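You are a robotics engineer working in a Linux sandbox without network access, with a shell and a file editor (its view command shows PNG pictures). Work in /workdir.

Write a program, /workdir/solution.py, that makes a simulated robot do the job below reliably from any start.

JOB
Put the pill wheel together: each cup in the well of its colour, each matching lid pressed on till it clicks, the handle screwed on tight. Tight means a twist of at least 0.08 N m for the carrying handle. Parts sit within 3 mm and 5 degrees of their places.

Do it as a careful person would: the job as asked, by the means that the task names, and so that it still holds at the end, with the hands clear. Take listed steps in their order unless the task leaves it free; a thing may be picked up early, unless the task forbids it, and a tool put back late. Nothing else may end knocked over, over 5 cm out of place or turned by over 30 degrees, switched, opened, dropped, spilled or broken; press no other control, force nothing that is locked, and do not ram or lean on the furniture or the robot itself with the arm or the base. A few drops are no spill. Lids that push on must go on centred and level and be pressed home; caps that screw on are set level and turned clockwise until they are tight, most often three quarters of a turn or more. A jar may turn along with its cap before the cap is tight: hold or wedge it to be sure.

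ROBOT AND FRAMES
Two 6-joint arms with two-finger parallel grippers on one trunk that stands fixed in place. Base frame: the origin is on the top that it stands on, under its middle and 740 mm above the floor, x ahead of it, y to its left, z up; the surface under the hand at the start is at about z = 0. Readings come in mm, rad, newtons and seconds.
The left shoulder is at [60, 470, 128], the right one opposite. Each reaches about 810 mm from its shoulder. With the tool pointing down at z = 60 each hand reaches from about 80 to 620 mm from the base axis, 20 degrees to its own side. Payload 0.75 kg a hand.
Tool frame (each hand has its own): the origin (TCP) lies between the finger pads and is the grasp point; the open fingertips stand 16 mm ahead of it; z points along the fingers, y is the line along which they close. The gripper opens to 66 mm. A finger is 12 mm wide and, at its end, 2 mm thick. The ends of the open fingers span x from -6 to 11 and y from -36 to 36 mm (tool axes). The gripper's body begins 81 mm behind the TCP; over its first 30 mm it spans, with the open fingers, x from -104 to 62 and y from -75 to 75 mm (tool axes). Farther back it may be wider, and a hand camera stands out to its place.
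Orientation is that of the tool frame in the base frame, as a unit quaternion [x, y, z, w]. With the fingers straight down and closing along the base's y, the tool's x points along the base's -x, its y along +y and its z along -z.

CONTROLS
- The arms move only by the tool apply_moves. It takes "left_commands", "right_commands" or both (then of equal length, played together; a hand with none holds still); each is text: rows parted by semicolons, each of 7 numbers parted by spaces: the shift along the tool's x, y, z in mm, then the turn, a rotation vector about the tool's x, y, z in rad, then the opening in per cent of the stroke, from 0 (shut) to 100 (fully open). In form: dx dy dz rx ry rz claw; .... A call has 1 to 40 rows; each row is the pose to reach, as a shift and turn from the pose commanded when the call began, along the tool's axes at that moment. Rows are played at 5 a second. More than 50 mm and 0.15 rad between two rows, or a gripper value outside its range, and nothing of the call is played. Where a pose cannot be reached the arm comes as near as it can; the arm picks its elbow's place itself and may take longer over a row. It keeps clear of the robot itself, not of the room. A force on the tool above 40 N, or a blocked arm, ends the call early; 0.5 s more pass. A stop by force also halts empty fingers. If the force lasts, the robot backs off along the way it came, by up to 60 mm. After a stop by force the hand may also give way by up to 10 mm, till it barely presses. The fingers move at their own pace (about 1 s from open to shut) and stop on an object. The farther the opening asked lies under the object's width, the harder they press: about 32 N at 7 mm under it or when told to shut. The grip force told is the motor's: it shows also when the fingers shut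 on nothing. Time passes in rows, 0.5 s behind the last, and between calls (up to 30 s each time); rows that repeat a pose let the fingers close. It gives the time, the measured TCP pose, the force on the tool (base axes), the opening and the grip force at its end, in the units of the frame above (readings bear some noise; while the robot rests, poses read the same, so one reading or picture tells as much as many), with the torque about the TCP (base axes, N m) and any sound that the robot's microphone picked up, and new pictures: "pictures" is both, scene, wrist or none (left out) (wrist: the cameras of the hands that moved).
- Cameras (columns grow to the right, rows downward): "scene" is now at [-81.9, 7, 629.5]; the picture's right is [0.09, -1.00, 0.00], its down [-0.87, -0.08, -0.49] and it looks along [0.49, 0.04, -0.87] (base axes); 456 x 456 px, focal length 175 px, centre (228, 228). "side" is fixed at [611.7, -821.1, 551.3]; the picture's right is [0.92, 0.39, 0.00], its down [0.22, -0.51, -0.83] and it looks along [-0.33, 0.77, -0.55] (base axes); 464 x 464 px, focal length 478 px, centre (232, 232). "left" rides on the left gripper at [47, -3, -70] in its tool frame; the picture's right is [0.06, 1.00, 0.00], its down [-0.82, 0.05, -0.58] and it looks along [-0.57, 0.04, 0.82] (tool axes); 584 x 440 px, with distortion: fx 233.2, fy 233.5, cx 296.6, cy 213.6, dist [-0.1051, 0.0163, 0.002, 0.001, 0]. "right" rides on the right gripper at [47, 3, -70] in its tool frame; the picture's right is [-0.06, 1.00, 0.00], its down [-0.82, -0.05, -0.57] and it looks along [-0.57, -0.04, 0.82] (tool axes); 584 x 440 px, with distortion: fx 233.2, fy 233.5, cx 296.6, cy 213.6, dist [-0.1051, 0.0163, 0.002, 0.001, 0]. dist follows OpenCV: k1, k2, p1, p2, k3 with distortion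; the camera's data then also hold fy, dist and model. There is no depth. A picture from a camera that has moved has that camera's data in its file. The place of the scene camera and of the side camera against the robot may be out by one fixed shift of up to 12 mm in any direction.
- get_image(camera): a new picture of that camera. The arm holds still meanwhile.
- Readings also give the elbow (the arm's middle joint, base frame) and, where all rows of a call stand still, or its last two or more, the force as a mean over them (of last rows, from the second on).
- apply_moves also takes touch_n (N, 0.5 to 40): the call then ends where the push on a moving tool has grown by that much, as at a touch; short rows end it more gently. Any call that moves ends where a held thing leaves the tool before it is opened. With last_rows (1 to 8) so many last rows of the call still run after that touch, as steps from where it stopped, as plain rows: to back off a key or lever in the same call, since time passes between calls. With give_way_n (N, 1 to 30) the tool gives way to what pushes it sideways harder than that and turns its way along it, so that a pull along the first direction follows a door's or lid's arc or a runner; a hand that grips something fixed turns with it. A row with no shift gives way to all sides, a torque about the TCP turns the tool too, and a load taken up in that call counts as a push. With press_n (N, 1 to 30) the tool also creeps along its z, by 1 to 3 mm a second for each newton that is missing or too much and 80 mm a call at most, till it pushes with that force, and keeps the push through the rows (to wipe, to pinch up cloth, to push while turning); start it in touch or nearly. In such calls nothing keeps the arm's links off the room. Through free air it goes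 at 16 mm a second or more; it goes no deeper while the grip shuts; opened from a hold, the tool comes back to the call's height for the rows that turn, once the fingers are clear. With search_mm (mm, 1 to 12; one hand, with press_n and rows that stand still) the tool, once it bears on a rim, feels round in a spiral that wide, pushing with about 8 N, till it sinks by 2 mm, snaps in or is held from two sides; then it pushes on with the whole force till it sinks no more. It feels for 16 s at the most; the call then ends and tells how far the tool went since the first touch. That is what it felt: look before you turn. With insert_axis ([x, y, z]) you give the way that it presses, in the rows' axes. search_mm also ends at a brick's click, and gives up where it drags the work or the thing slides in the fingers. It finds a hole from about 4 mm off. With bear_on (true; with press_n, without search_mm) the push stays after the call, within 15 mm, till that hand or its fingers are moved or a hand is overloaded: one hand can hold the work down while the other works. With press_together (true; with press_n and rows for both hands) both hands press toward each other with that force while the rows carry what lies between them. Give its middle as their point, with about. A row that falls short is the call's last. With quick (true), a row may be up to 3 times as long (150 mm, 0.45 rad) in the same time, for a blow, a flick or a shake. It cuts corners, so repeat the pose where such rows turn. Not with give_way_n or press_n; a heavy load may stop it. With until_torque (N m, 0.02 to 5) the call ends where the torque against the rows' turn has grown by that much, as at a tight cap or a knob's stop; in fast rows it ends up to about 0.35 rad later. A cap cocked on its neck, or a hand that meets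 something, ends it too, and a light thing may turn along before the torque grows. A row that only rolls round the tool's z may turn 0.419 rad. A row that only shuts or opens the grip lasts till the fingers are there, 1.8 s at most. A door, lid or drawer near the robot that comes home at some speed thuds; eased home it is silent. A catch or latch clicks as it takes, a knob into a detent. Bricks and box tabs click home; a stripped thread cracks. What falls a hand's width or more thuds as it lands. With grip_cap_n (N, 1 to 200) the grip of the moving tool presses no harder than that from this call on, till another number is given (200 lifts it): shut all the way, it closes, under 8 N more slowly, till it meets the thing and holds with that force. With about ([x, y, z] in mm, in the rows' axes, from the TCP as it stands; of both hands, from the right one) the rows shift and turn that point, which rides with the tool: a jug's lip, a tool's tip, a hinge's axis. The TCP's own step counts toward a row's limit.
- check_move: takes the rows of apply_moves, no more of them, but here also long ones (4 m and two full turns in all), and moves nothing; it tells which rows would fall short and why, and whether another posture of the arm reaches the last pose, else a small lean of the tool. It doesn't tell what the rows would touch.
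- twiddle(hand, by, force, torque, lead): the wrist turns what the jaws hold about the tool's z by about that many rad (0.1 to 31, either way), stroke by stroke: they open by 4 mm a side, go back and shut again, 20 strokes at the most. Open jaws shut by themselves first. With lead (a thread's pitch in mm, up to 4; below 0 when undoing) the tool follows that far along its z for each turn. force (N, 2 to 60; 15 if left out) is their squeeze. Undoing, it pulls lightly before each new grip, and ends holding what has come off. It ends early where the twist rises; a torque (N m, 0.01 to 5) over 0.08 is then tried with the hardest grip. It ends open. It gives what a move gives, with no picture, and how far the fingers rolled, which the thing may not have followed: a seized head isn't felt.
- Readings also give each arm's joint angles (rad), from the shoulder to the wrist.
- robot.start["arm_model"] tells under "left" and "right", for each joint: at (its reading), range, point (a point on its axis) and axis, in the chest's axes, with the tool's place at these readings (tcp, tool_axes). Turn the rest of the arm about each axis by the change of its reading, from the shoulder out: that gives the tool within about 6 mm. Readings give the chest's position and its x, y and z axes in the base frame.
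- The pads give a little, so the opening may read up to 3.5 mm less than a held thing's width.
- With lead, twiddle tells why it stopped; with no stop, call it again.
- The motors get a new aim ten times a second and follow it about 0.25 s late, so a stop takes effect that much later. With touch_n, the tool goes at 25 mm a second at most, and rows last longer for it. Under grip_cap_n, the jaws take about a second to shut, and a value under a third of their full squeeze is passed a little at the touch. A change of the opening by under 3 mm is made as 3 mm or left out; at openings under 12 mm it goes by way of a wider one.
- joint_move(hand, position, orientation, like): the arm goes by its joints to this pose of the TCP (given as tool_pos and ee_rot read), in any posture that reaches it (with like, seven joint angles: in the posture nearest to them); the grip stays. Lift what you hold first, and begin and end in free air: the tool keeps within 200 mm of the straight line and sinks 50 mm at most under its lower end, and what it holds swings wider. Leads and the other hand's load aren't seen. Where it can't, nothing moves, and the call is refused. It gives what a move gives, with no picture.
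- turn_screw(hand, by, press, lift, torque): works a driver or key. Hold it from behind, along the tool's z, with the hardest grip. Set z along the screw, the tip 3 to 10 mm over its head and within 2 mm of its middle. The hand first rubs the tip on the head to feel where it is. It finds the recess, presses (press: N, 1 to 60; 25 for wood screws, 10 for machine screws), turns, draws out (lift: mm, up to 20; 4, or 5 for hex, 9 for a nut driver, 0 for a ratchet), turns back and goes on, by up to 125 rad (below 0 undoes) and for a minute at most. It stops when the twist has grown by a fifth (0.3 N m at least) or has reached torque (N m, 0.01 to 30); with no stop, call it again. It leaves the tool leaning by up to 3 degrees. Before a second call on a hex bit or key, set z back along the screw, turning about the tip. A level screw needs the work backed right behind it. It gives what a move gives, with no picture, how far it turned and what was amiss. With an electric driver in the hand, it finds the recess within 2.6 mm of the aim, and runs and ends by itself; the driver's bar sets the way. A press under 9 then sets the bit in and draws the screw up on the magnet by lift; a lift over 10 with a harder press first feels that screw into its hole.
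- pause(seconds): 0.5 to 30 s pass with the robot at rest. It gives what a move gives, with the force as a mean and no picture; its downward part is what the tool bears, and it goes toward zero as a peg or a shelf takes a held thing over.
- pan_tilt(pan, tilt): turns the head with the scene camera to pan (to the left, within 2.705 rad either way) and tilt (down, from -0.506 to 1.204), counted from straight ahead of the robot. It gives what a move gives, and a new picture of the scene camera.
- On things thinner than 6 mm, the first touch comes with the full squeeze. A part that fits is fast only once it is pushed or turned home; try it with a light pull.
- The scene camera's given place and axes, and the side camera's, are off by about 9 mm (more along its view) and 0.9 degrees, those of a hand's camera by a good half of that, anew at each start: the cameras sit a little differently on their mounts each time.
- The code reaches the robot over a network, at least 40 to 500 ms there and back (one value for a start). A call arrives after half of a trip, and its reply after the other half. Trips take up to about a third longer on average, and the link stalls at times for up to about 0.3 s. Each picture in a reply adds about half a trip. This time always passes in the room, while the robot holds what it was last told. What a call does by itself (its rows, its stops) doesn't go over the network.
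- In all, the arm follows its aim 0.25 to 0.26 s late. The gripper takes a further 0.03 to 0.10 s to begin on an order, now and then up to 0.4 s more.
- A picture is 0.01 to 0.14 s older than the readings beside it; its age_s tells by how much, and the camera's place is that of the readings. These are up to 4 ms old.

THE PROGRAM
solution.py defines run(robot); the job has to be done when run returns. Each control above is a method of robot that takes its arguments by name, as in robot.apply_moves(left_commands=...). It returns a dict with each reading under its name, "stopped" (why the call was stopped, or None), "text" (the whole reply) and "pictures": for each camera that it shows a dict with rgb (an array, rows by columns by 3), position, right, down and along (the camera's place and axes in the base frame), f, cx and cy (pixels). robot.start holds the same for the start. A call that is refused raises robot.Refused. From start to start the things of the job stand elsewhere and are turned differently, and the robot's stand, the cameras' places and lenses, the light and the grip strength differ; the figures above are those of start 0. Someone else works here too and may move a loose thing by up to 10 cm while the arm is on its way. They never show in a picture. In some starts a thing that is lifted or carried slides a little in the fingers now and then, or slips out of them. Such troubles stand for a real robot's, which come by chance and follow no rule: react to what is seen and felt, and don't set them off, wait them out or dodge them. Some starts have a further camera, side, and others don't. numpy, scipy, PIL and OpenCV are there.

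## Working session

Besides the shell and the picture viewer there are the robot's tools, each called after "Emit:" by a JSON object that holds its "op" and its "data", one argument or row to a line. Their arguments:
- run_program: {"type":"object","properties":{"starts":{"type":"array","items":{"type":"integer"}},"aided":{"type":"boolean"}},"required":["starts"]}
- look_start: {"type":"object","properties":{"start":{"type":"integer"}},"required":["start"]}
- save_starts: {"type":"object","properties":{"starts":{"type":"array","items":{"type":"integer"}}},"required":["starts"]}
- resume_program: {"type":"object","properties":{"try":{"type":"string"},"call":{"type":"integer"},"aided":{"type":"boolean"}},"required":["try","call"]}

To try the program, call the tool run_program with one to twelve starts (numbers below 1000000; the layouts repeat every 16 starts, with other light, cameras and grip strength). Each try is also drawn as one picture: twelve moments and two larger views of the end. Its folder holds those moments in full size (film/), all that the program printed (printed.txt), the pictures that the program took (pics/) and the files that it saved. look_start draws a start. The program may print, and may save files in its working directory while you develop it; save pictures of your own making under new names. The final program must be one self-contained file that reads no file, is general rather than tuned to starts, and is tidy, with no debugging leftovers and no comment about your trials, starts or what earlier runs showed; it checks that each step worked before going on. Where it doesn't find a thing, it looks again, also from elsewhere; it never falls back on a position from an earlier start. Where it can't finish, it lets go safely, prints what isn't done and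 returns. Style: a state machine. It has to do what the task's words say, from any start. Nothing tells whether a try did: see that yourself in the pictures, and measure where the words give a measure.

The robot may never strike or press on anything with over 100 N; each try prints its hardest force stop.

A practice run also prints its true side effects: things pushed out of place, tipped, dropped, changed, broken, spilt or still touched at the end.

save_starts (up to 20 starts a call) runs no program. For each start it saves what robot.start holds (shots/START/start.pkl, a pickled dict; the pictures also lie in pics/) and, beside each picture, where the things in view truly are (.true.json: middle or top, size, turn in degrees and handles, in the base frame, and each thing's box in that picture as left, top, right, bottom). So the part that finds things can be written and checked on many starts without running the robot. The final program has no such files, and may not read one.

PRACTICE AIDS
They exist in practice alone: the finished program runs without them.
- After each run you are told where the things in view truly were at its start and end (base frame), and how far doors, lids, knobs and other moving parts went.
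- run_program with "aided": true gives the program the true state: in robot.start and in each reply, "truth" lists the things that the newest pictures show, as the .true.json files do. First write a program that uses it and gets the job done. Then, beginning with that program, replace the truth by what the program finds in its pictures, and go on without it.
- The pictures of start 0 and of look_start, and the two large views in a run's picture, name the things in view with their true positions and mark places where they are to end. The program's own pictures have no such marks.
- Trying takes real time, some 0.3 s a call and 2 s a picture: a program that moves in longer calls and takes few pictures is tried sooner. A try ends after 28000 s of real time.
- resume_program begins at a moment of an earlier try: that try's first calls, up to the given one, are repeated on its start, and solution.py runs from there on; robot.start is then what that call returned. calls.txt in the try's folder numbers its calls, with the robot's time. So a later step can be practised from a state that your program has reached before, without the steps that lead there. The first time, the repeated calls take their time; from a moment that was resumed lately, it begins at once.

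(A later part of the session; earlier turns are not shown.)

```bash
cd /workdir && ls -la . src dev && cat src/a_head.py
```

```text
.:
total 36
drwxr-xr-x  8 agent agent 4096 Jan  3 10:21 .
drwxr-xr-x 22 root  root  4096 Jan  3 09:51 ..
drwxr-xr-x  2 agent agent 4096 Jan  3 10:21 dev
drwxr-xr-x  2 agent agent 4096 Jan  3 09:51 pics
drwxr-xr-x  8 agent agent 4096 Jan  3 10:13 runs
drwxr-xr-x 18 agent agent 4096 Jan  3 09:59 shots
-rw-r--r--  1 agent agent 3606 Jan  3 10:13 solution.py
drwxr-xr-x  2 agent agent 4096 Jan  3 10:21 src
drwxr-xr-x  3 agent agent 4096 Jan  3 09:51 start0

dev:
total 57428
drwxr-xr-x 2 agent agent    4096 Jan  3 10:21 .
drwxr-xr-x 8 agent agent    4096 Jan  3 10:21 ..
-rw-r--r-- 1 agent agent 2190918 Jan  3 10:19 a.png
-rw-r--r-- 1 agent agent     757 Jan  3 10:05 an1.py
-rw-r--r-- 1 agent agent     820 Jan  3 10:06 an2.py
-rw-r--r-- 1 agent agent    1171 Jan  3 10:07 an3.py
-rw-r--r-- 1 agent agent    1806 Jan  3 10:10 an4.py
-rw-r--r-- 1 agent agent    1605 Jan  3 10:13 an5.py
-rw-r--r-- 1 agent agent     662 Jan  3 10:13 an6.py
-rw-r--r-- 1 agent agent 5687722 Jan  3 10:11 cal.pkl
-rw-r--r-- 1 agent agent    3505 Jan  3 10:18 fing.py
-rw-r--r-- 1 agent agent    1532 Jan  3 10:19 hue.py
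-rw-r--r-- 1 agent agent    1338 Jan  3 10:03 kin.py
-rw-r--r-- 1 agent agent 2981303 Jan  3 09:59 m_left_0.png
-rw-r--r-- 1 agent agent 3520252 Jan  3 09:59 m_left_1.png
-rw-r--r-- 1 agent agent 3231978 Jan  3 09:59 m_left_2.png
-rw-r--r-- 1 agent agent 3299723 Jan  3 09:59 m_left_3.png
-rw-r--r-- 1 agent agent 3237660 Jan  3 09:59 m_right_0.png
-rw-r--r-- 1 agent agent 3400984 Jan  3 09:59 m_right_1.png
-rw-r--r-- 1 agent agent 2838542 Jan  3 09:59 m_right_2.png
-rw-r--r-- 1 agent agent 3384393 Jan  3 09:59 m_right_3.png
-rw-r--r-- 1 agent agent 3088527 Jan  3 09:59 m_scene_0.png
-rw-r--r-- 1 agent agent 3123486 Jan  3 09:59 m_scene_1.png
-rw-r--r-- 1 agent agent 2867868 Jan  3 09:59 m_scene_2.png
-rw-r--r-- 1 agent agent 3019625 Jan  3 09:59 m_scene_3.png
-rw-r--r-- 1 agent agent 3170847 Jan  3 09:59 m_side_0.png
-rw-r--r-- 1 agent agent 3192914 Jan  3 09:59 m_side_1.png
-rw-r--r-- 1 agent agent 3115229 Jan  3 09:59 m_side_2.png
-rw-r--r-- 1 agent agent 3345693 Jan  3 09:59 m_side_3.png
-rw-r--r-- 1 agent agent     806 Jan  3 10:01 mont.py
-rw-r--r-- 1 agent agent     895 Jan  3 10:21 t1.py
-rw-r--r-- 1 agent agent    1274 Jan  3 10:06 vis0.py
-rw-r--r-- 1 agent agent    3874 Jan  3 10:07 wheelcal.py
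-rw-r--r-- 1 agent agent     846 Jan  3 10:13 xs.pkl

src:
total 32
drwxr-xr-x 2 agent agent  4096 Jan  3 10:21 .
drwxr-xr-x 8 agent agent  4096 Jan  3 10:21 ..
-rw-r--r-- 1 agent agent  3737 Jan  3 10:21 a_head.py
-rw-r--r-- 1 agent agent 18052 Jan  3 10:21 b_vision.py
"""Puts the weekly pill wheel together: cups, then lids, then the carrying handle.

The head camera maps the table and the hand cameras measure each part by fitting its outline.
Every sight of the wheel also refines a model of each arm's joint and camera errors.
Lengths are in mm, angles in rad, poses are 4 x 4 matrices in the base frame unless noted.
"""
from collections import namedtuple

import cv2
import numpy as np
from scipy.spatial.transform import Rotation

COLOURS = ("red", "orange", "yellow", "green", "teal", "blue", "purple")
HUES = np.array([2.0, 21.0, 44.0, 110.0, 185.0, 227.0, 273.0])
HUE_SPREAD = np.array([12.0, 13.0, 15.0, 28.0, 20.0, 20.0, 22.0])
WHITE = -1

# The wheel; its frame has x toward the red well, and the colours follow clockwise.
PLATE_RADIUS, PLATE_TOP = 104.3, 8.0
RING_OUTER, RING_INNER, RING_TOP = 21.8, 18.75, 20.0
STUD_TOP = 21.0
WELLS = np.array([[66.0 * np.cos(a), 66.0 * np.sin(a), PLATE_TOP]
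                  for a in -2 * np.pi / 7 * np.arange(7)])

# Loose parts as (radius, height) profiles, each with its origin in the middle of its foot.
PROFILES = {
    "cup": ((17.4, 0.0), (18.0, 0.7), (18.0, 39.4), (17.5, 40.0)),
    "lid": ((21.0, 0.0), (21.0, 12.4), (20.4, 13.0)),
}
HEIGHT = {kind: profile[-1][1] for kind, profile in PROFILES.items()}
RADIUS = {kind: max(r for r, _ in profile) for kind, profile in PROFILES.items()}

# The gripper, in the tool frame. Finger points give y from the finger's inner face.
STROKE = 66.0
FINGERTIP = np.array([3.4, 0.0, 16.0])
FINGER_OUTLINE = np.array([[-16.7, 6.3, -66.0], [-26.0, 6.8, -51.0], [-1.5, 0.0, 16.0],
                           [8.4, 0.0, 16.0], [8.4, 1.7, 16.0], [15.65, 19.3, -22.0],
                           [29.0, 22.0, -46.0], [29.0, 70.0, -46.0], [-16.7, 70.0, -66.0]])
UP = np.array([0.0, 0.0, 1.0])


# ---------------------------------------------------------------- geometry

def rotation(vector):
    return cv2.Rodrigues(np.asarray(vector, float))[0]


def turn_of(matrix):
    return Rotation.from_matrix(matrix[:3, :3]).as_rotvec()


def pose(position=(0, 0, 0), matrix=np.eye(3)):
    result = np.eye(4)
    result[:3, :3], result[:3, 3] = matrix, position
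    return result


def about_y(angle):
    return pose(matrix=rotation([0, angle, 0]))


def about_z(angle):
    return pose(matrix=rotation([0, 0, angle]))


def nudge(step):
    """The pose for a shift and a rotation vector."""
    return pose(step[:3], rotation(step[3:]))


def step_of(frame):
    return np.r_[frame[:3, 3], turn_of(frame)]


def inverse(frame):
    return pose(-frame[:3, :3].T @ frame[:3, 3], frame[:3, :3].T)


def carry(frame, points):
    return np.asarray(points, float) @ frame[:3, :3].T + frame[:3, 3]


def raised(frame, height):
    return pose(UP * height) @ frame


def norm(vectors):
    return np.linalg.norm(vectors, axis=-1)


def wrap(angle):
    return (angle + np.pi) % (2 * np.pi) - np.pi


def bearing(vector):
    return np.arctan2(vector[1], vector[0])


def circle(radius, height, at=(0, 0), count=48):
    angles = np.linspace(0, 2 * np.pi, count, endpoint=False)
    return np.c_[at[0] + radius * np.cos(angles), at[1] + radius * np.sin(angles),
                 np.full(count, height)]


def lathe(profile, at=(0, 0, 0)):
    return np.vstack([circle(r, z + at[2], at) for r, z in profile])


def derivative(function, size, delta=1e-4):
    """The Jacobian at zero of a function of a vector."""
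    base = function(np.zeros(size))
    return np.stack([(function(d) - base) / delta for d in np.eye(size) * delta], axis=-1)


def spread(shift, height, tilt, spin):
    """A covariance for the pose of a round thing, in its own frame."""
    return np.diag(np.square([shift, shift, height, tilt, tilt, spin]))
```

```bash
cd /workdir && cat src/b_vision.py
```

```text
# ---------------------------------------------------------------- pictures

Body = namedtuple("Body", "colour pieces hole", defaults=((),))
Fit = namedtuple("Fit", "frame covariance support count")
Sighting = namedtuple("Sighting", "kind colour frame score")


class Picture:
    """A white-balanced picture with its camera model, colour classes and hidden pixels."""

    def __init__(self, data, frame=None):
        self.focal = np.array([data["f"], data.get("fy", data["f"])])
        self.centre = np.array([data["cx"], data["cy"]])
        self.distortion = np.asarray(data.get("dist", np.zeros(5)), float)
        self.frame = self.stated_frame(data) if frame is None else frame
        rgb = data["rgb"].astype(np.float32)
        self.shape = rgb.shape[:2]
        self.hidden = np.zeros(self.shape, np.uint8)
        tint, self.level = self.neutral(rgb)
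        self.rgb = rgb / tint
        smooth = cv2.GaussianBlur(self.rgb, (0, 0), 0.6)
        hue, self.saturation, self.value = cv2.split(cv2.cvtColor(smooth, cv2.COLOR_RGB2HSV))
        off = np.abs((hue[..., None] - HUES.astype(np.float32) + 180) % 360 - 180)
        nearest = off.argmin(-1)
        vivid = (self.saturation > 0.27) & (self.saturation * self.value > 0.1 * self.level)
        self.classes = np.where(vivid & (off.min(-1) < HUE_SPREAD[nearest]), nearest, WHITE)

    @staticmethod
    def stated_frame(data):
        axes = np.column_stack([data["right"], data["down"], data["along"]])
        return pose(data["position"], Rotation.from_matrix(axes).as_matrix())

    def neutral(self, rgb):
        """The tint and the brightness of the table top."""
        pixels = np.stack(np.meshgrid(np.arange(2, self.shape[1], 5), np.arange(2, self.shape[0], 5)), -1)
        samples = rgb[pixels[..., 1], pixels[..., 0]]
        table = on_table(self.on_level(pixels, 0.0))
        samples = samples[table] if table.sum() > 200 else samples.reshape(-1, 3)
        brightness = samples.mean(1)
        usable = (brightness > 0.55 * np.percentile(brightness, 80)) & (samples.max(1) < 250)
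        if usable.sum() > 50:
            samples, brightness = samples[usable], brightness[usable]
        tints = samples / np.maximum(brightness, 1)[:, None]
        near = np.ones(len(tints), bool)
        for width in (0.3, 0.15, 0.08):
            distance = norm(tints - np.median(tints[near], axis=0))
            near = distance <= max(width, distance.min())
        return np.median(tints[near], axis=0).clip(0.3), float(np.median(brightness[near]))

    def pixels(self, points):
        """Projects points given in the camera's frame."""
        flat = points[..., :2] / np.maximum(points[..., 2:], 1.0)
        return self.distort(flat.clip(-8, 8)) * self.focal + self.centre

    def distort(self, flat):
        k1, k2, p1, p2, k3 = self.distortion
        x, y = flat[..., 0], flat[..., 1]
        r = np.minimum(x * x + y * y, 5.0)
        gain = 1 + r * (k1 + r * (k2 + r * k3))
        return np.stack([x * gain + 2 * p1 * x * y + p2 * (r + 2 * x * x),
                         y * gain + 2 * p2 * x * y + p1 * (r + 2 * y * y)], -1)

    def project(self, points):
        return self.pixels(carry(inverse(self.frame), points))

    def on_level(self, pixels, height):
        """Where the rays through these pixels meet a level plane."""
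        wanted = (np.asarray(pixels, float) - self.centre) / self.focal
        flat = wanted
        for _ in range(10):
            flat = flat + wanted - self.distort(flat)
        rays = np.concatenate([flat, np.ones_like(flat[..., :1])], -1) @ self.frame[:3, :3].T
        origin = self.frame[:3, 3]
        return origin + rays * (height - origin[2]) / np.minimum(rays[..., 2:], -1e-3)

    def usable(self, pixels, margin=2):
        inside = ((pixels >= margin) & (pixels < np.array(self.shape[::-1]) - 1 - margin)).all(-1)
        return inside & (lookup(self.hidden, pixels) == 0)

    def cover(self, points, canvas=None, value=1):
        """Paints the convex outline of points in the base frame, by default as hidden."""
        canvas = self.hidden if canvas is None else canvas
        hull = cv2.convexHull(np.round(self.project(points) * 8).astype(np.int32))
        cv2.fillConvexPoly(canvas, hull, int(value), shift=3)
        return canvas

    def hide_fingers(self, tool, opening):
        corners = FINGER_OUTLINE + [0, opening / 2, 0]
        outline = np.vstack([np.linspace(a, b, 6) for a, b in zip(corners, np.roll(corners, -1, 0))])
        for side in (-1, 1):
            polygon = np.round(self.project(carry(tool, outline * [1, side, 1]))).astype(np.int32)
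            cv2.fillPoly(self.hidden, [polygon], 1)
            cv2.polylines(self.hidden, [polygon], True, 1, 3)
        self.hidden[int(0.9 * self.shape[0]):] = 1


def on_table(points):
    return (points[..., 0] > -50) & (points[..., 0] < 720) & (np.abs(points[..., 1]) < 660)


def lookup(image, pixels):
    columns = np.round(pixels[..., 0]).clip(0, image.shape[1] - 1).astype(int)
    return image[np.round(pixels[..., 1]).clip(0, image.shape[0] - 1).astype(int), columns]


def sample(image, pixels):
    pixels = pixels.astype(np.float32)
    return cv2.remap(image, pixels[..., 0], pixels[..., 1], cv2.INTER_LINEAR)


def chroma_axis(colour):
    rgb = cv2.cvtColor(np.float32([[[HUES[colour], 1, 1]]]), cv2.COLOR_HSV2RGB)[0, 0]
    return (rgb - rgb.mean()) / norm(rgb - rgb.mean())


# ---------------------------------------------------------------- fitting outlines

def silhouette(picture, frame, piece, spacing=3.5):
    """Points along the outline of a convex piece, with their pixels and outward normals."""
    seen = carry(inverse(picture.frame) @ frame, piece)
    if seen[:, 2].min() < 8:
        return np.zeros((0, 3)), np.zeros((0, 2)), np.zeros((0, 2))
    hull = cv2.convexHull((seen[:, :2] / seen[:, 2:]).astype(np.float32), returnPoints=False).ravel()
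    hull = np.r_[hull, hull[0]]
    corners = picture.pixels(seen[hull])
    lengths = np.r_[0, np.cumsum(norm(np.diff(corners, axis=0)))]
    at = np.linspace(0, lengths[-1], int(np.clip(lengths[-1] / spacing, 12, 300)), endpoint=False)
    points = np.stack([np.interp(at, lengths, piece[hull, i]) for i in range(3)], -1)
    pixels = picture.project(carry(frame, points))
    along = np.roll(pixels, -1, 0) - np.roll(pixels, 1, 0)
    normals = np.c_[along[:, 1], -along[:, 0]] / np.maximum(norm(along), 1e-6)[:, None]
    return points, pixels, normals * np.sign(np.sum(normals * (pixels - pixels.mean(0))))


def visible_outlines(picture, frame, bodies, ground=None):
    """Yields (colour, points, pixels, normals) where a body stands out against plain background."""
    owner = np.zeros(picture.shape, np.uint8)
    distance = [norm(carry(frame, body.pieces[0].mean(0)) - picture.frame[:3, 3]) for body in bodies]
    for index in np.argsort(distance)[::-1]:
        shape = np.zeros_like(owner)
        for piece in bodies[index].pieces:
            picture.cover(carry(frame, piece), shape)
        if len(bodies[index].hole):
            upper, lower = (picture.cover(carry(frame, rim), np.zeros_like(owner)) for rim in bodies[index].hole)
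            shape &= ~(upper & lower)
        owner[shape > 0] = index + 1
    edges = [(index + 1, body.colour, piece, 1) for index, body in enumerate(bodies) for piece in body.pieces]
    edges += [(index + 1, body.colour, rim, -1) for index, body in enumerate(bodies) for rim in body.hole]
    edges += [] if ground is None else [(0, WHITE, ground, 1)]
    for label, colour, piece, outward in edges:
        points, pixels, normals = silhouette(picture, frame, piece)
        normals = normals * outward
        keep = lookup(owner, pixels - 1.5 * normals) == label
        for gap in (1.5, 3.5):
            keep &= lookup(owner, pixels + gap * normals) == 0
        for gap in (-2.5, 2.5):
            keep &= picture.usable(pixels + gap * normals)
        if keep.any():
            yield colour, points[keep], pixels[keep], normals[keep]


def find_edges(picture, colour, pixels, normals, reach, dark=False):
    """Searches along the normals for the edge of a body. Returns offsets and which were found."""
    offsets = np.arange(-reach - 2.0, reach + 2.01, 0.5)
    path = pixels[:, None] + normals[:, None] * offsets[:, None]
    profile = sample(picture.rgb, path)
    brightness = profile.mean(2)
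    chroma = norm(profile - brightness[..., None])
    vividness = chroma / (brightness + 0.1 * picture.level)
    inner, outer = np.s_[:, :-8], np.s_[:, 8:]
    if dark:
        signal = -brightness
        valid = brightness[inner] < 0.7 * brightness[outer]
    elif colour == WHITE:
        signal = brightness
        valid = ((brightness[inner] > 1.08 * brightness[outer]) & (brightness[outer] > 0.25 * picture.level)
                 & (vividness[inner] < 0.2) & (vividness[outer] < 0.2))
    else:
        signal = profile @ chroma_axis(colour)
        valid = ((signal[inner] > 0.9 * chroma[inner]) & (vividness[inner] > 0.2)
                 & (vividness[outer] < 0.45 * vividness[inner]) & (signal[outer] < 0.5 * signal[inner]))
    usable = picture.usable(path, 0)
    valid &= usable[inner] & usable[outer]
    drop = (signal[:, 3:-5] - signal[:, 5:-3]) * valid * (1 - 0.4 * (offsets[4:-4] / reach) ** 2)
    best, rows = drop.argmax(1), np.arange(len(pixels))
    window = signal[rows[:, None], best[:, None] + np.arange(9)]
    weight = np.maximum(window[:, :-1] - window[:, 1:], 0) ** 2 + 1e-9
    exact = offsets[best + 4] + weight @ (0.5 * np.arange(8) - 1.75) / weight.sum(1)
    return exact, drop[rows, best] > 0.02 * picture.level


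def adjust(project, step, prior, pixels, normals, reach):
    """Robustly moves projected points onto edges. Returns the step, its covariance, the misses."""
    def miss(trial):
        return np.sum((project(trial) - pixels) * normals, axis=1)

    slope = derivative(lambda d: miss(step + d), len(step))
    known = np.linalg.inv(prior)
    for scale in np.geomspace(max(reach / 2, 0.6), max(reach / 7, 0.5), 5):
        error = miss(step)
        weight = 1 / (1 + (error / scale) ** 2) / max(scale, 1.0) ** 2
        covariance = np.linalg.inv(known + slope.T @ (slope * weight[:, None]))
        step = step - covariance @ (slope.T @ (weight * error) + known @ step)
    return step, covariance, miss(step)


def fit_outline(picture, guess, prior, bodies, reaches, ground=None):
    """The pose of known bodies near a guess; the search narrows through the reaches (pixels)."""
    step, covariance, matched, expected = np.zeros(6), prior, 0, 1
    for reach in reaches:
        found, expected = [], 0
        for colour, points, pixels, normals in visible_outlines(picture, guess @ nudge(step), bodies, ground):
            offsets, ok = find_edges(picture, colour, pixels, normals, reach)
            found.append(np.c_[points, pixels + normals * offsets[:, None], normals][ok])
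            expected += len(points)
        found = np.vstack(found + [np.zeros((0, 7))])
        if len(found) < 6:
            return Fit(guess, prior, 0.0, 0)
        step, covariance, misses = adjust(
            lambda trial: picture.project(carry(guess @ nudge(trial), found[:, :3])),
            step, prior, found[:, 3:5], found[:, 5:], reach)
        matched = int(np.sum(np.abs(misses) < 1.0))
    return Fit(guess @ nudge(step), covariance, matched / expected, matched)


def fit_fingers(picture, tool, opening):
    """The pose of the fingers in a hand picture, as a step from the assumed tool pose."""
    spans = ((2, 1, 0.04, 0.7, 20), (3, 2, 0.2, 0.8, 8), (5, 4, 0.3, 0.95, 20))
    corners = FINGER_OUTLINE + [0, opening / 2, 0]
    points, ahead = (np.vstack([(corners[a] + np.linspace(start + lead, end + lead, count)[:, None]
                                 * (corners[b] - corners[a])) * [1, side, 1]
                                for side in (-1, 1) for a, b, start, end, count in spans])
                     for lead in (0.0, 0.01))
    sides = np.repeat([1, -1], len(points) // 2)[:, None]
    prior = np.diag(np.square([7, 7, 7, 0.012, 0.012, 0.012]))
    step, covariance, support = np.zeros(6), prior, 0.0
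    for reach in (40, 30, 16, 8, 4, 3):
        frame = tool @ nudge(step)
        pixels = picture.project(carry(frame, points))
        along = picture.project(carry(frame, ahead)) - pixels
        normals = sides * np.c_[-along[:, 1], along[:, 0]] / norm(along)[:, None]
        normals *= np.where(np.arange(len(points)) % (len(points) // 2) < 28, -1, -1)[:, None]
        offsets, ok = find_edges(picture, WHITE, pixels, normals, reach, dark=True)
        if ok.sum() < 20:
            return Fit(np.eye(4), prior, 0.0, 0)
        step, covariance, misses = adjust(
            lambda trial: picture.project(carry(tool @ nudge(trial), points[ok])),
            step, prior, (pixels + normals * offsets[:, None])[ok], normals[ok], reach)
        support = np.sum(np.abs(misses) < 1.0) / len(points)
    return Fit(nudge(step), covariance, support, int(ok.sum()))


def part_body(kind, colour):
    return Body(colour, [lathe(PROFILES[kind])])


def wheel_bodies(cups, lids):
    """The seven wells with what they hold."""
    bodies = []
    for colour, well in enumerate(WELLS):
        pieces = [np.vstack([circle(RING_OUTER, z, well) for z in (PLATE_TOP, RING_TOP)])]
        hole = [circle(RING_INNER, z, well) for z in (PLATE_TOP, RING_TOP - 1.2)]
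        if colour in cups:
            pieces, hole = pieces + [lathe(PROFILES["cup"], well)], ()
        if colour in lids:
            pieces.append(lathe(PROFILES["lid"], well + UP * LID_SEAT))
        bodies.append(Body(colour, pieces, hole))
    return bodies


LID_SEAT = 29.0
PLATE_RIM = circle(PLATE_RADIUS, PLATE_TOP - 1.4, count=120)


# ---------------------------------------------------------------- finding things

def top_view(picture, image, grid, height):
    """An image resampled as seen from above on a level plane; zero where it isn't seen."""
    points = np.dstack([grid, np.full(grid.shape[:2], height)])
    seen = carry(inverse(picture.frame), points)
    pixels = picture.pixels(seen)
    visible = picture.usable(pixels, 0) & (seen[..., 2] > 0.4 * norm(seen))
    return sample(image.astype(np.float32), pixels) * visible


def table_grid(centre, half_size, cell):
    ticks = np.arange(-half_size, half_size + cell / 2, cell)
    return np.dstack(np.meshgrid(centre[0] + ticks, centre[1] + ticks, indexing="ij"))


def search_wheel(picture, centre, half_size, cups, cell=2.5):
    """The pose where most wells show their colours, and a score for each well."""
    grid = table_grid(centre, half_size + 95, cell)
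    radius = norm(table_grid((0, 0), 30, cell))
    brightness = picture.rgb.mean(2)
    chroma = picture.rgb - brightness[..., None]
    responses = []
    for colour in range(7):
        along = chroma @ chroma_axis(colour)
        across = np.sqrt(np.maximum(np.sum(chroma ** 2, axis=2) - along ** 2, 0))
        strength = ((along - 2.0 * across) / (brightness + 0.1 * picture.level) / 0.25).clip(0, 1)
        top = PLATE_TOP + HEIGHT["cup"] - 3 if colour in cups else RING_TOP - 2
        footprint = np.minimum(*(top_view(picture, strength, grid, z) for z in (PLATE_TOP + 3, top)))
        solid = (radius < 19) if colour in cups else (radius > 17.5) & (radius < 23)
        clear = (radius > 26) & (radius < 30) | ((radius < 11) & (colour not in cups))
        kernel = solid / solid.sum() - 0.7 * clear / clear.sum()
        response = cv2.filter2D(footprint, -1, kernel.astype(np.float32))
        responses.append(np.sqrt(cv2.GaussianBlur(response, (0, 0), 2.0 / cell).clip(0)))
    border = int(round(70 / cell))
    rows, columns = np.array(grid.shape[:2]) - 2 * border
    best = (-1.0, None, None)
    for yaw in np.arange(0, 2 * np.pi, 0.05):
        shifts = border + np.round(carry(about_z(yaw), WELLS)[:, :2] / cell).astype(int)
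        scores = np.array([r[i:i + rows, j:j + columns] for r, (i, j) in zip(responses, shifts)])
        total = scores.sum(0)
        i, j = np.unravel_index(total.argmax(), total.shape)
        if total[i, j] > best[0]:
            best = (total[i, j], pose([*grid[i + border, j + border], 0]) @ about_z(yaw), scores[:, i, j])
    return best[1:]


def colour_blobs(picture, colour):
    """Filled masks of the patches of one colour."""
    mask = ((picture.classes == colour) & (picture.hidden == 0)).astype(np.uint8)
    mask = cv2.morphologyEx(mask, cv2.MORPH_CLOSE, np.ones((3, 3), np.uint8))
    for contour in cv2.findContours(mask, cv2.RETR_EXTERNAL, cv2.CHAIN_APPROX_SIMPLE)[0]:
        if cv2.contourArea(contour) >= 14:
            yield cv2.fillPoly(np.zeros_like(mask), [contour], 1)


def centroid(mask):
    moments = cv2.moments(mask, True)
    return np.array([moments["m10"], moments["m01"]]) / max(moments["m00"], 1)


def match_blob(picture, blob, pieces, attitude, middle):
    """Shifts a shape over the table until it covers a blob. Returns its pose and their overlap."""
    wanted = picture.on_level(centroid(blob), middle)
    frame = pose([*(wanted - carry(attitude, np.vstack(pieces).mean(0)))[:2], 0]) @ attitude
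    for last in (False, False, True):
        shape = np.zeros_like(blob)
        for piece in pieces:
            picture.cover(carry(frame, piece), shape)
        shape[picture.hidden > 0] = 0
        if last or not shape.any():
            return frame, np.count_nonzero(shape & blob) / np.count_nonzero(shape | blob)
        frame = pose(wanted - picture.on_level(centroid(shape), middle)) @ frame


def sight_parts(picture, colour):
    """Every reading of the patches of one colour as a cup or a lid on the table."""
    sightings = []
    for blob in colour_blobs(picture, colour):
        if not on_table(picture.on_level(centroid(blob), 10.0)):
            continue
        for kind in ("cup", "lid"):
            frame, overlap = match_blob(picture, blob, part_body(kind, colour).pieces, np.eye(4), HEIGHT[kind] / 2)
            sightings.append((Sighting(kind, colour, frame, overlap), blob))
    return sightings
```

```bash
cd /workdir && cat dev/kin.py dev/t1.py dev/mont.py && cat solution.py
```

```text
import numpy as np
from scipy.spatial.transform import Rotation as Rot
def rotm(v): return Rot.from_rotvec(v).as_matrix()
def rotv(R): return Rot.from_matrix(R).as_rotvec()
J=[0,1,3,4,5,6]
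class Kin:
    def __init__(s,start,h):
        m=start['arm_model'][h]; c=np.array(start['chest position'])
        s.q0=np.array(m['at'])[J]; s.pt=np.array(m['point'])[J]+c
        a=np.array(m['axis'])[J]; s.ax=a/np.linalg.norm(a,axis=1)[:,None]
        s.p=np.array(m['tcp'])+c; s.R=Rot.from_matrix(np.array(m['tool_axes']).T).as_matrix()
        s.rng=np.array(m['range'])[J]
    def fk(s,q,full=False):
        R=np.eye(3); t=np.zeros(3); axs=[]; pts=[]
        for i in range(6):
            axs.append(R@s.ax[i]); pts.append(R@s.pt[i]+t)
            Ri=rotm(s.ax[i]*(q[i]-s.q0[i])); t=t+R@(s.pt[i]-Ri@s.pt[i]); R=R@Ri
        p=R@s.p+t; R=R@s.R
        if full: return p,R,np.array(axs),np.array(pts)
        return p,R
    def jac(s,q):
        p,R,a,pt=s.fk(q,True)
        return np.vstack([np.cross(a,p-pt).T,a.T])
    def ik(s,p,R,q):
        q=np.array(q,float)
        for _ in range(60):
            p1,R1=s.fk(q); e=np.r_[p-p1,rotv(R@R1.T)*200]
            if np.linalg.norm(e)<1e-3: break
            Jm=s.jac(q); Jm[3:]*=200
            d=np.linalg.solve(Jm.T@Jm+1*np.eye(6),Jm.T@e); q+=d*min(1,0.3/abs(d).max())
        return q
import sys, pickle, json, time
exec(open('src/a_head.py').read()+open('src/b_vision.py').read())
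np.set_printoptions(precision=2,suppress=True,linewidth=200)
for i in range(16):
    s=pickle.load(open(f'shots/{i}/start.pkl','rb')); th=json.load(open(f'shots/{i}/pics/000_scene.true.json'))['things']
    t=time.time(); p=Picture(s['pictures']['scene']); T,sc=search_wheel(p,(290,0),260,set()); w=th[0]
    print(i,'wheel',T[:2,3]-w['centre'][:2],round(np.degrees(wrap(turn_of(T)[2]-np.radians(w['yaw']-90)))),sc.min().round(2),sc.sum().round(1),'%.1fs'%(time.time()-t),end=' ')
    for h in ('left','right'):
        p=Picture(s['pictures'][h]); tool=pose(s[h+'_tool_pos'],Rotation.from_quat(s[h+'_ee_rot']).as_matrix())
        f=fit_fingers(p,tool,s[h+'_gripper_width']); print(step_of(f.frame)*[1,1,1,1e3,1e3,1e3],round(f.support,2),end=' ')
    print()
print(np.sqrt(np.diag(f.covariance)))
import sys, cv2, numpy as np, os
def mont(ims,out,cols=2,scale=1.0,labels=None):
    ims=[cv2.resize(i,None,fx=scale,fy=scale,interpolation=cv2.INTER_CUBIC) if scale!=1 else i.copy() for i in ims]
    H=max(i.shape[0] for i in ims); W=max(i.shape[1] for i in ims)
    rows=(len(ims)+cols-1)//cols
    C=np.zeros((rows*H,cols*W,3),np.uint8)
    for k,i in enumerate(ims):
        if labels: cv2.putText(i,str(labels[k]),(4,16),0,0.55,(0,0,0),3); cv2.putText(i,str(labels[k]),(4,16),0,0.55,(0,255,255),1)
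        C[(k//cols)*H:(k//cols)*H+i.shape[0],(k%cols)*W:(k%cols)*W+i.shape[1]]=i
    cv2.imwrite(out,C)
if __name__=='__main__':
    out,cols,scale=sys.argv[1],int(sys.argv[2]),float(sys.argv[3])
    fs=sys.argv[4:]
    mont([cv2.imread(f) for f in fs],out,cols,scale,[os.path.basename(f) for f in fs])
import numpy as np
from scipy.spatial.transform import Rotation as Rot
def rotm(v): return Rot.from_rotvec(v).as_matrix()
def rotv(R): return Rot.from_matrix(R).as_rotvec()
J=[0,1,3,4,5,6]
class Kin:
    def __init__(s,start,h):
        m=start['arm_model'][h]; c=np.array(start['chest position'])
        s.q0=np.array(m['at'])[J]; s.pt=np.array(m['point'])[J]+c
        a=np.array(m['axis'])[J]; s.ax=a/np.linalg.norm(a,axis=1)[:,None]
        s.p=np.array(m['tcp'])+c; s.R=Rot.from_matrix(np.array(m['tool_axes']).T).as_matrix()
        s.rng=np.array(m['range'])[J]
    def fk(s,q,full=False):
        R=np.eye(3); t=np.zeros(3); axs=[]; pts=[]
        for i in range(6):
            axs.append(R@s.ax[i]); pts.append(R@s.pt[i]+t)
            Ri=rotm(s.ax[i]*(q[i]-s.q0[i])); t=t+R@(s.pt[i]-Ri@s.pt[i]); R=R@Ri
        p=R@s.p+t; R=R@s.R
        if full: return p,R,np.array(axs),np.array(pts)
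        return p,R
    def jac(s,q):
        p,R,a,pt=s.fk(q,True)
        return np.vstack([np.cross(a,p-pt).T,a.T])
    def ik(s,p,R,q):
        q=np.array(q,float)
        for _ in range(60):
            p1,R1=s.fk(q); e=np.r_[p-p1,rotv(R@R1.T)*200]
            if np.linalg.norm(e)<1e-3: break
            Jm=s.jac(q); Jm[3:]*=200
            d=np.linalg.solve(Jm.T@Jm+1*np.eye(6),Jm.T@e); q+=d*min(1,0.3/abs(d).max())
        return q
import pickle
LOG=[]
def run(robot):
    s=robot.start; LOG.append(('start',s))
    K={h:Kin(s,h) for h in ('left','right')}
    cmd={}
    def rec(tag,h,r):
        r['cmd']=(h,cmd[h][0],Rot.from_matrix(cmd[h][1]).as_quat()); LOG.append((tag,r)); return r
    def jm(h,q,tag='jm'):
        p,R=K[h].fk(q); qq=Rot.from_matrix(R).as_quat()
        r=robot.joint_move(hand=h,position=p.tolist(),orientation=qq.tolist(),like=[q[0],q[1],0,q[2],q[3],q[4],q[5]])
        cmd[h]=(p,R); return rec(tag,h,r)
    def rows(tag,h,poses,claw,**kw):
        p0,R0=cmd[h]
        txt=';'.join(' '.join('%.5f'%v for v in [*(R0.T@(p-p0)),*rotv(R0.T@R),claw]) for p,R in poses)
        r=robot.apply_moves(**{h+'_commands':txt},**kw); cmd[h]=poses[-1]; return rec(tag,h,r)
    park=np.array([0.1,-0.3,1.8,0,1.5,0])
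    jm('right',park)
    h='left'; k=K[h]
    def Q(p):
        a=np.arctan2(p[1]-470,p[0]-60); R=rotm([0,0,a])@np.diag([-1.,1,-1])
        return k.ik(np.array(p,float),R,[1,0.5,1,0,1.5,0])
    P=np.array([300,-5,0.])
    jm(h,Q(P+[0,0,120]))
    for c in (100,80,60,40,20,0): rows('claw',h,[cmd[h]]*2,c,pictures='wrist')
    rows('down',h,[k.fk(Q(P+[0,0,z])) for z in np.linspace(110,40,8)],0,pictures='wrist')
    for z in (30,25,20,15): rows('down',h,[k.fk(Q(P+[0,0,z]))],0)
    q=Q(P+[0,0,15]); kp=np.array([20,36,50,20,20,5.])
    Jm=k.jac(q); dq=Jm[2]/1000*-1/kp
    print(dq)
    for F in (1,2,4,6,8,10,13,16,19,22,25,28):
        r=rows('F%d'%F,h,[k.fk(q+dq*F)]*2,0,pictures='wrist' if F in(4,10,19,28) else 'none')
        if r['stopped']: print(r['text']); break
    else:
        rec('pause',h,robot.pause(seconds=2))
        rows('back',h,[k.fk(q+dq*F) for F in np.arange(26,-1,-2)],0)
    rows('up',h,[(cmd[h][0]+[0,0,z],cmd[h][1]) for z in (20,40,60,80)],0)
    jm(h,Q(P+[0,0,100]))
    rows('touch',h,[k.fk(Q(P+[0,0,z])) for z in np.linspace(95,-40,28)],0,touch_n=4)
    rows('stay',h,[cmd[h]]*2,0)
    for F in (8,15,25,25):
        r=rows('press%d'%F,h,[cmd[h]]*15,0,press_n=F,pictures='wrist')
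        print([l for l in r['text'].split('\n') if not l.startswith(('left_','right_','chest','head','t:'))])
    rows('stay',h,[cmd[h]]*2,0)
    rows('up',h,[(cmd[h][0]+[0,0,z],cmd[h][1]) for z in (20,40,60,80)],0)
    pickle.dump(LOG,open('log.pkl','wb'))
```

View /workdir/start0/pics/000_side.png

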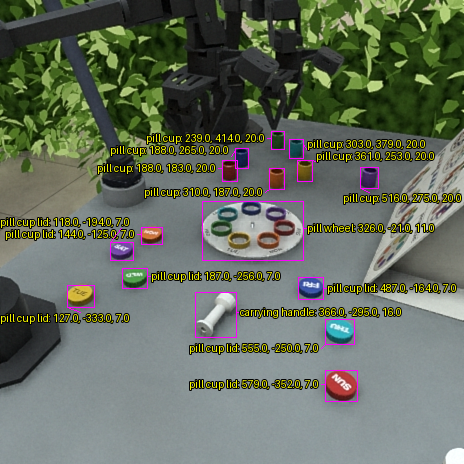

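```bash
cd /workdir && ls runs runs/002_start0 runs/002_start0/pics | head -130; cat shots/0/pics/000_scene.true.json | python3 -c "
import json,sys
d=json.load(sys.stdin)
print(d.keys())
for t in d['things']: print(t)"
```

```text
runs:
002_start0
003_start0
003_start3
004_start15
004_start2
005_start0

runs/002_start0:
calls.txt
film
film.png
log.pkl
pics
printed.txt
solution.py

runs/002_start0/pics:
000_left.json
000_left.png
000_right.json
000_right.png
000_scene.json
000_scene.png
000_side.json
000_side.png
001_right.json
001_right.png
002_left.json
002_left.png
003_left.json
003_left.png
005_left.json
005_left.png
006_left.json
006_left.png
007_left.json
007_left.png
009_left.json
009_left.png
011_left.json
011_left.png
012_left.json
012_left.png
013_left.json
013_left.png
015_left.json
015_left.png
016_left.json
016_left.png
017_right.json
017_right.png
019_right.json
019_right.png
020_right.json
020_right.png
020_scene.json
020_scene.png
021_right.json
021_right.png
022_side.json
022_side.png
024_scene.json
024_scene.png
dict_keys(['time_s', 'things'])
{'name': 'pill wheel', 'centre': [326.0, -21.0, 11.0], 'size': [210.0, 210.0, 21.0], 'yaw': 100.0, 'tilt': 0, 'foot_top_z': [0.0, 21.0], 'box': [222, 194, 273, 238]}
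{'name': 'pill cup', 'centre': [188.0, 183.0, 20.0], 'size': [36.0, 36.0, 40.0], 'yaw': -118.0, 'tilt': 0, 'foot_top_z': [0.0, 40.0], 'box': [185, 232, 197, 245]}
{'name': 'pill cup', 'centre': [310.0, 187.0, 20.0], 'size': [36.0, 36.0, 40.0], 'yaw': -37.0, 'tilt': 0, 'foot_top_z': [0.0, 40.0], 'box': [191, 205, 202, 218]}
{'name': 'pill cup', 'centre': [361.0, 253.0, 20.0], 'size': [36.0, 36.0, 40.0], 'yaw': 29.0, 'tilt': 0, 'foot_top_z': [0.0, 40.0], 'box': [178, 194, 189, 206]}
{'name': 'pill cup', 'centre': [239.0, 414.0, 20.0], 'size': [36.0, 36.0, 40.0], 'yaw': 25.0, 'tilt': 0, 'foot_top_z': [0.0, 40.0], 'box': [129, 215, 143, 228]}
{'name': 'pill cup', 'centre': [303.0, 379.0, 20.0], 'size': [36.0, 36.0, 40.0], 'yaw': 116.0, 'tilt': 0, 'foot_top_z': [0.0, 40.0], 'box': [144, 203, 156, 215]}
{'name': 'pill cup', 'centre': [188.0, 265.0, 20.0], 'size': [36.0, 36.0, 40.0], 'yaw': -61.0, 'tilt': 0, 'foot_top_z': [0.0, 40.0], 'box': [164, 230, 176, 243]}
{'name': 'pill cup', 'centre': [516.0, 275.0, 20.0], 'size': [36.0, 36.0, 40.0], 'yaw': -74.0, 'tilt': 0, 'foot_top_z': [0.0, 40.0], 'box': [181, 167, 191, 179]}
{'name': 'pill cup lid', 'centre': [579.0, -352.0, 7.0], 'size': [42.0, 42.0, 13.0], 'yaw': 150.0, 'tilt': 0, 'foot_top_z': [0.0, 13.0], 'box': [315, 171, 326, 179]}
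{'name': 'pill cup lid', 'centre': [144.0, -125.0, 7.0], 'size': [42.0, 42.0, 13.0], 'yaw': -174.0, 'tilt': 0, 'foot_top_z': [0.0, 13.0], 'box': [268, 252, 281, 265]}
{'name': 'pill cup lid', 'centre': [127.0, -333.0, 7.0], 'size': [42.0, 42.0, 13.0], 'yaw': -3.0, 'tilt': 0, 'foot_top_z': [0.0, 13.0], 'box': [328, 263, 342, 275]}
{'name': 'pill cup lid', 'centre': [187.0, -256.0, 7.0], 'size': [42.0, 42.0, 13.0], 'yaw': -150.0, 'tilt': 0, 'foot_top_z': [0.0, 13.0], 'box': [304, 245, 317, 257]}
{'name': 'pill cup lid', 'centre': [555.0, -250.0, 7.0], 'size': [42.0, 42.0, 13.0], 'yaw': 178.0, 'tilt': 0, 'foot_top_z': [0.0, 13.0], 'box': [294, 173, 303, 181]}
{'name': 'pill cup lid', 'centre': [487.0, -164.0, 7.0], 'size': [42.0, 42.0, 13.0], 'yaw': -168.0, 'tilt': 0, 'foot_top_z': [0.0, 13.0], 'box': [276, 182, 286, 191]}
{'name': 'pill cup lid', 'centre': [118.0, -194.0, 7.0], 'size': [42.0, 42.0, 13.0], 'yaw': -10.0, 'tilt': 0, 'foot_top_z': [0.0, 13.0], 'box': [288, 261, 301, 274]}
{'name': 'carrying handle', 'centre': [366.0, -295.0, 16.0], 'size': [32.0, 32.0, 80.0], 'yaw': -96.0, 'tilt': 89, 'foot_top_z': [-1.0, 32.0], 'box': [304, 205, 327, 215]}
```

```bash
cd /workdir && python3 dev/mont.py dev/a.png 2 1.5 runs/002_start0/pics/019_right.png runs/002_start0/pics/020_right.png start0/pics/000_left.png start0/pics/000_right.png
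```

```text
(no output)
```

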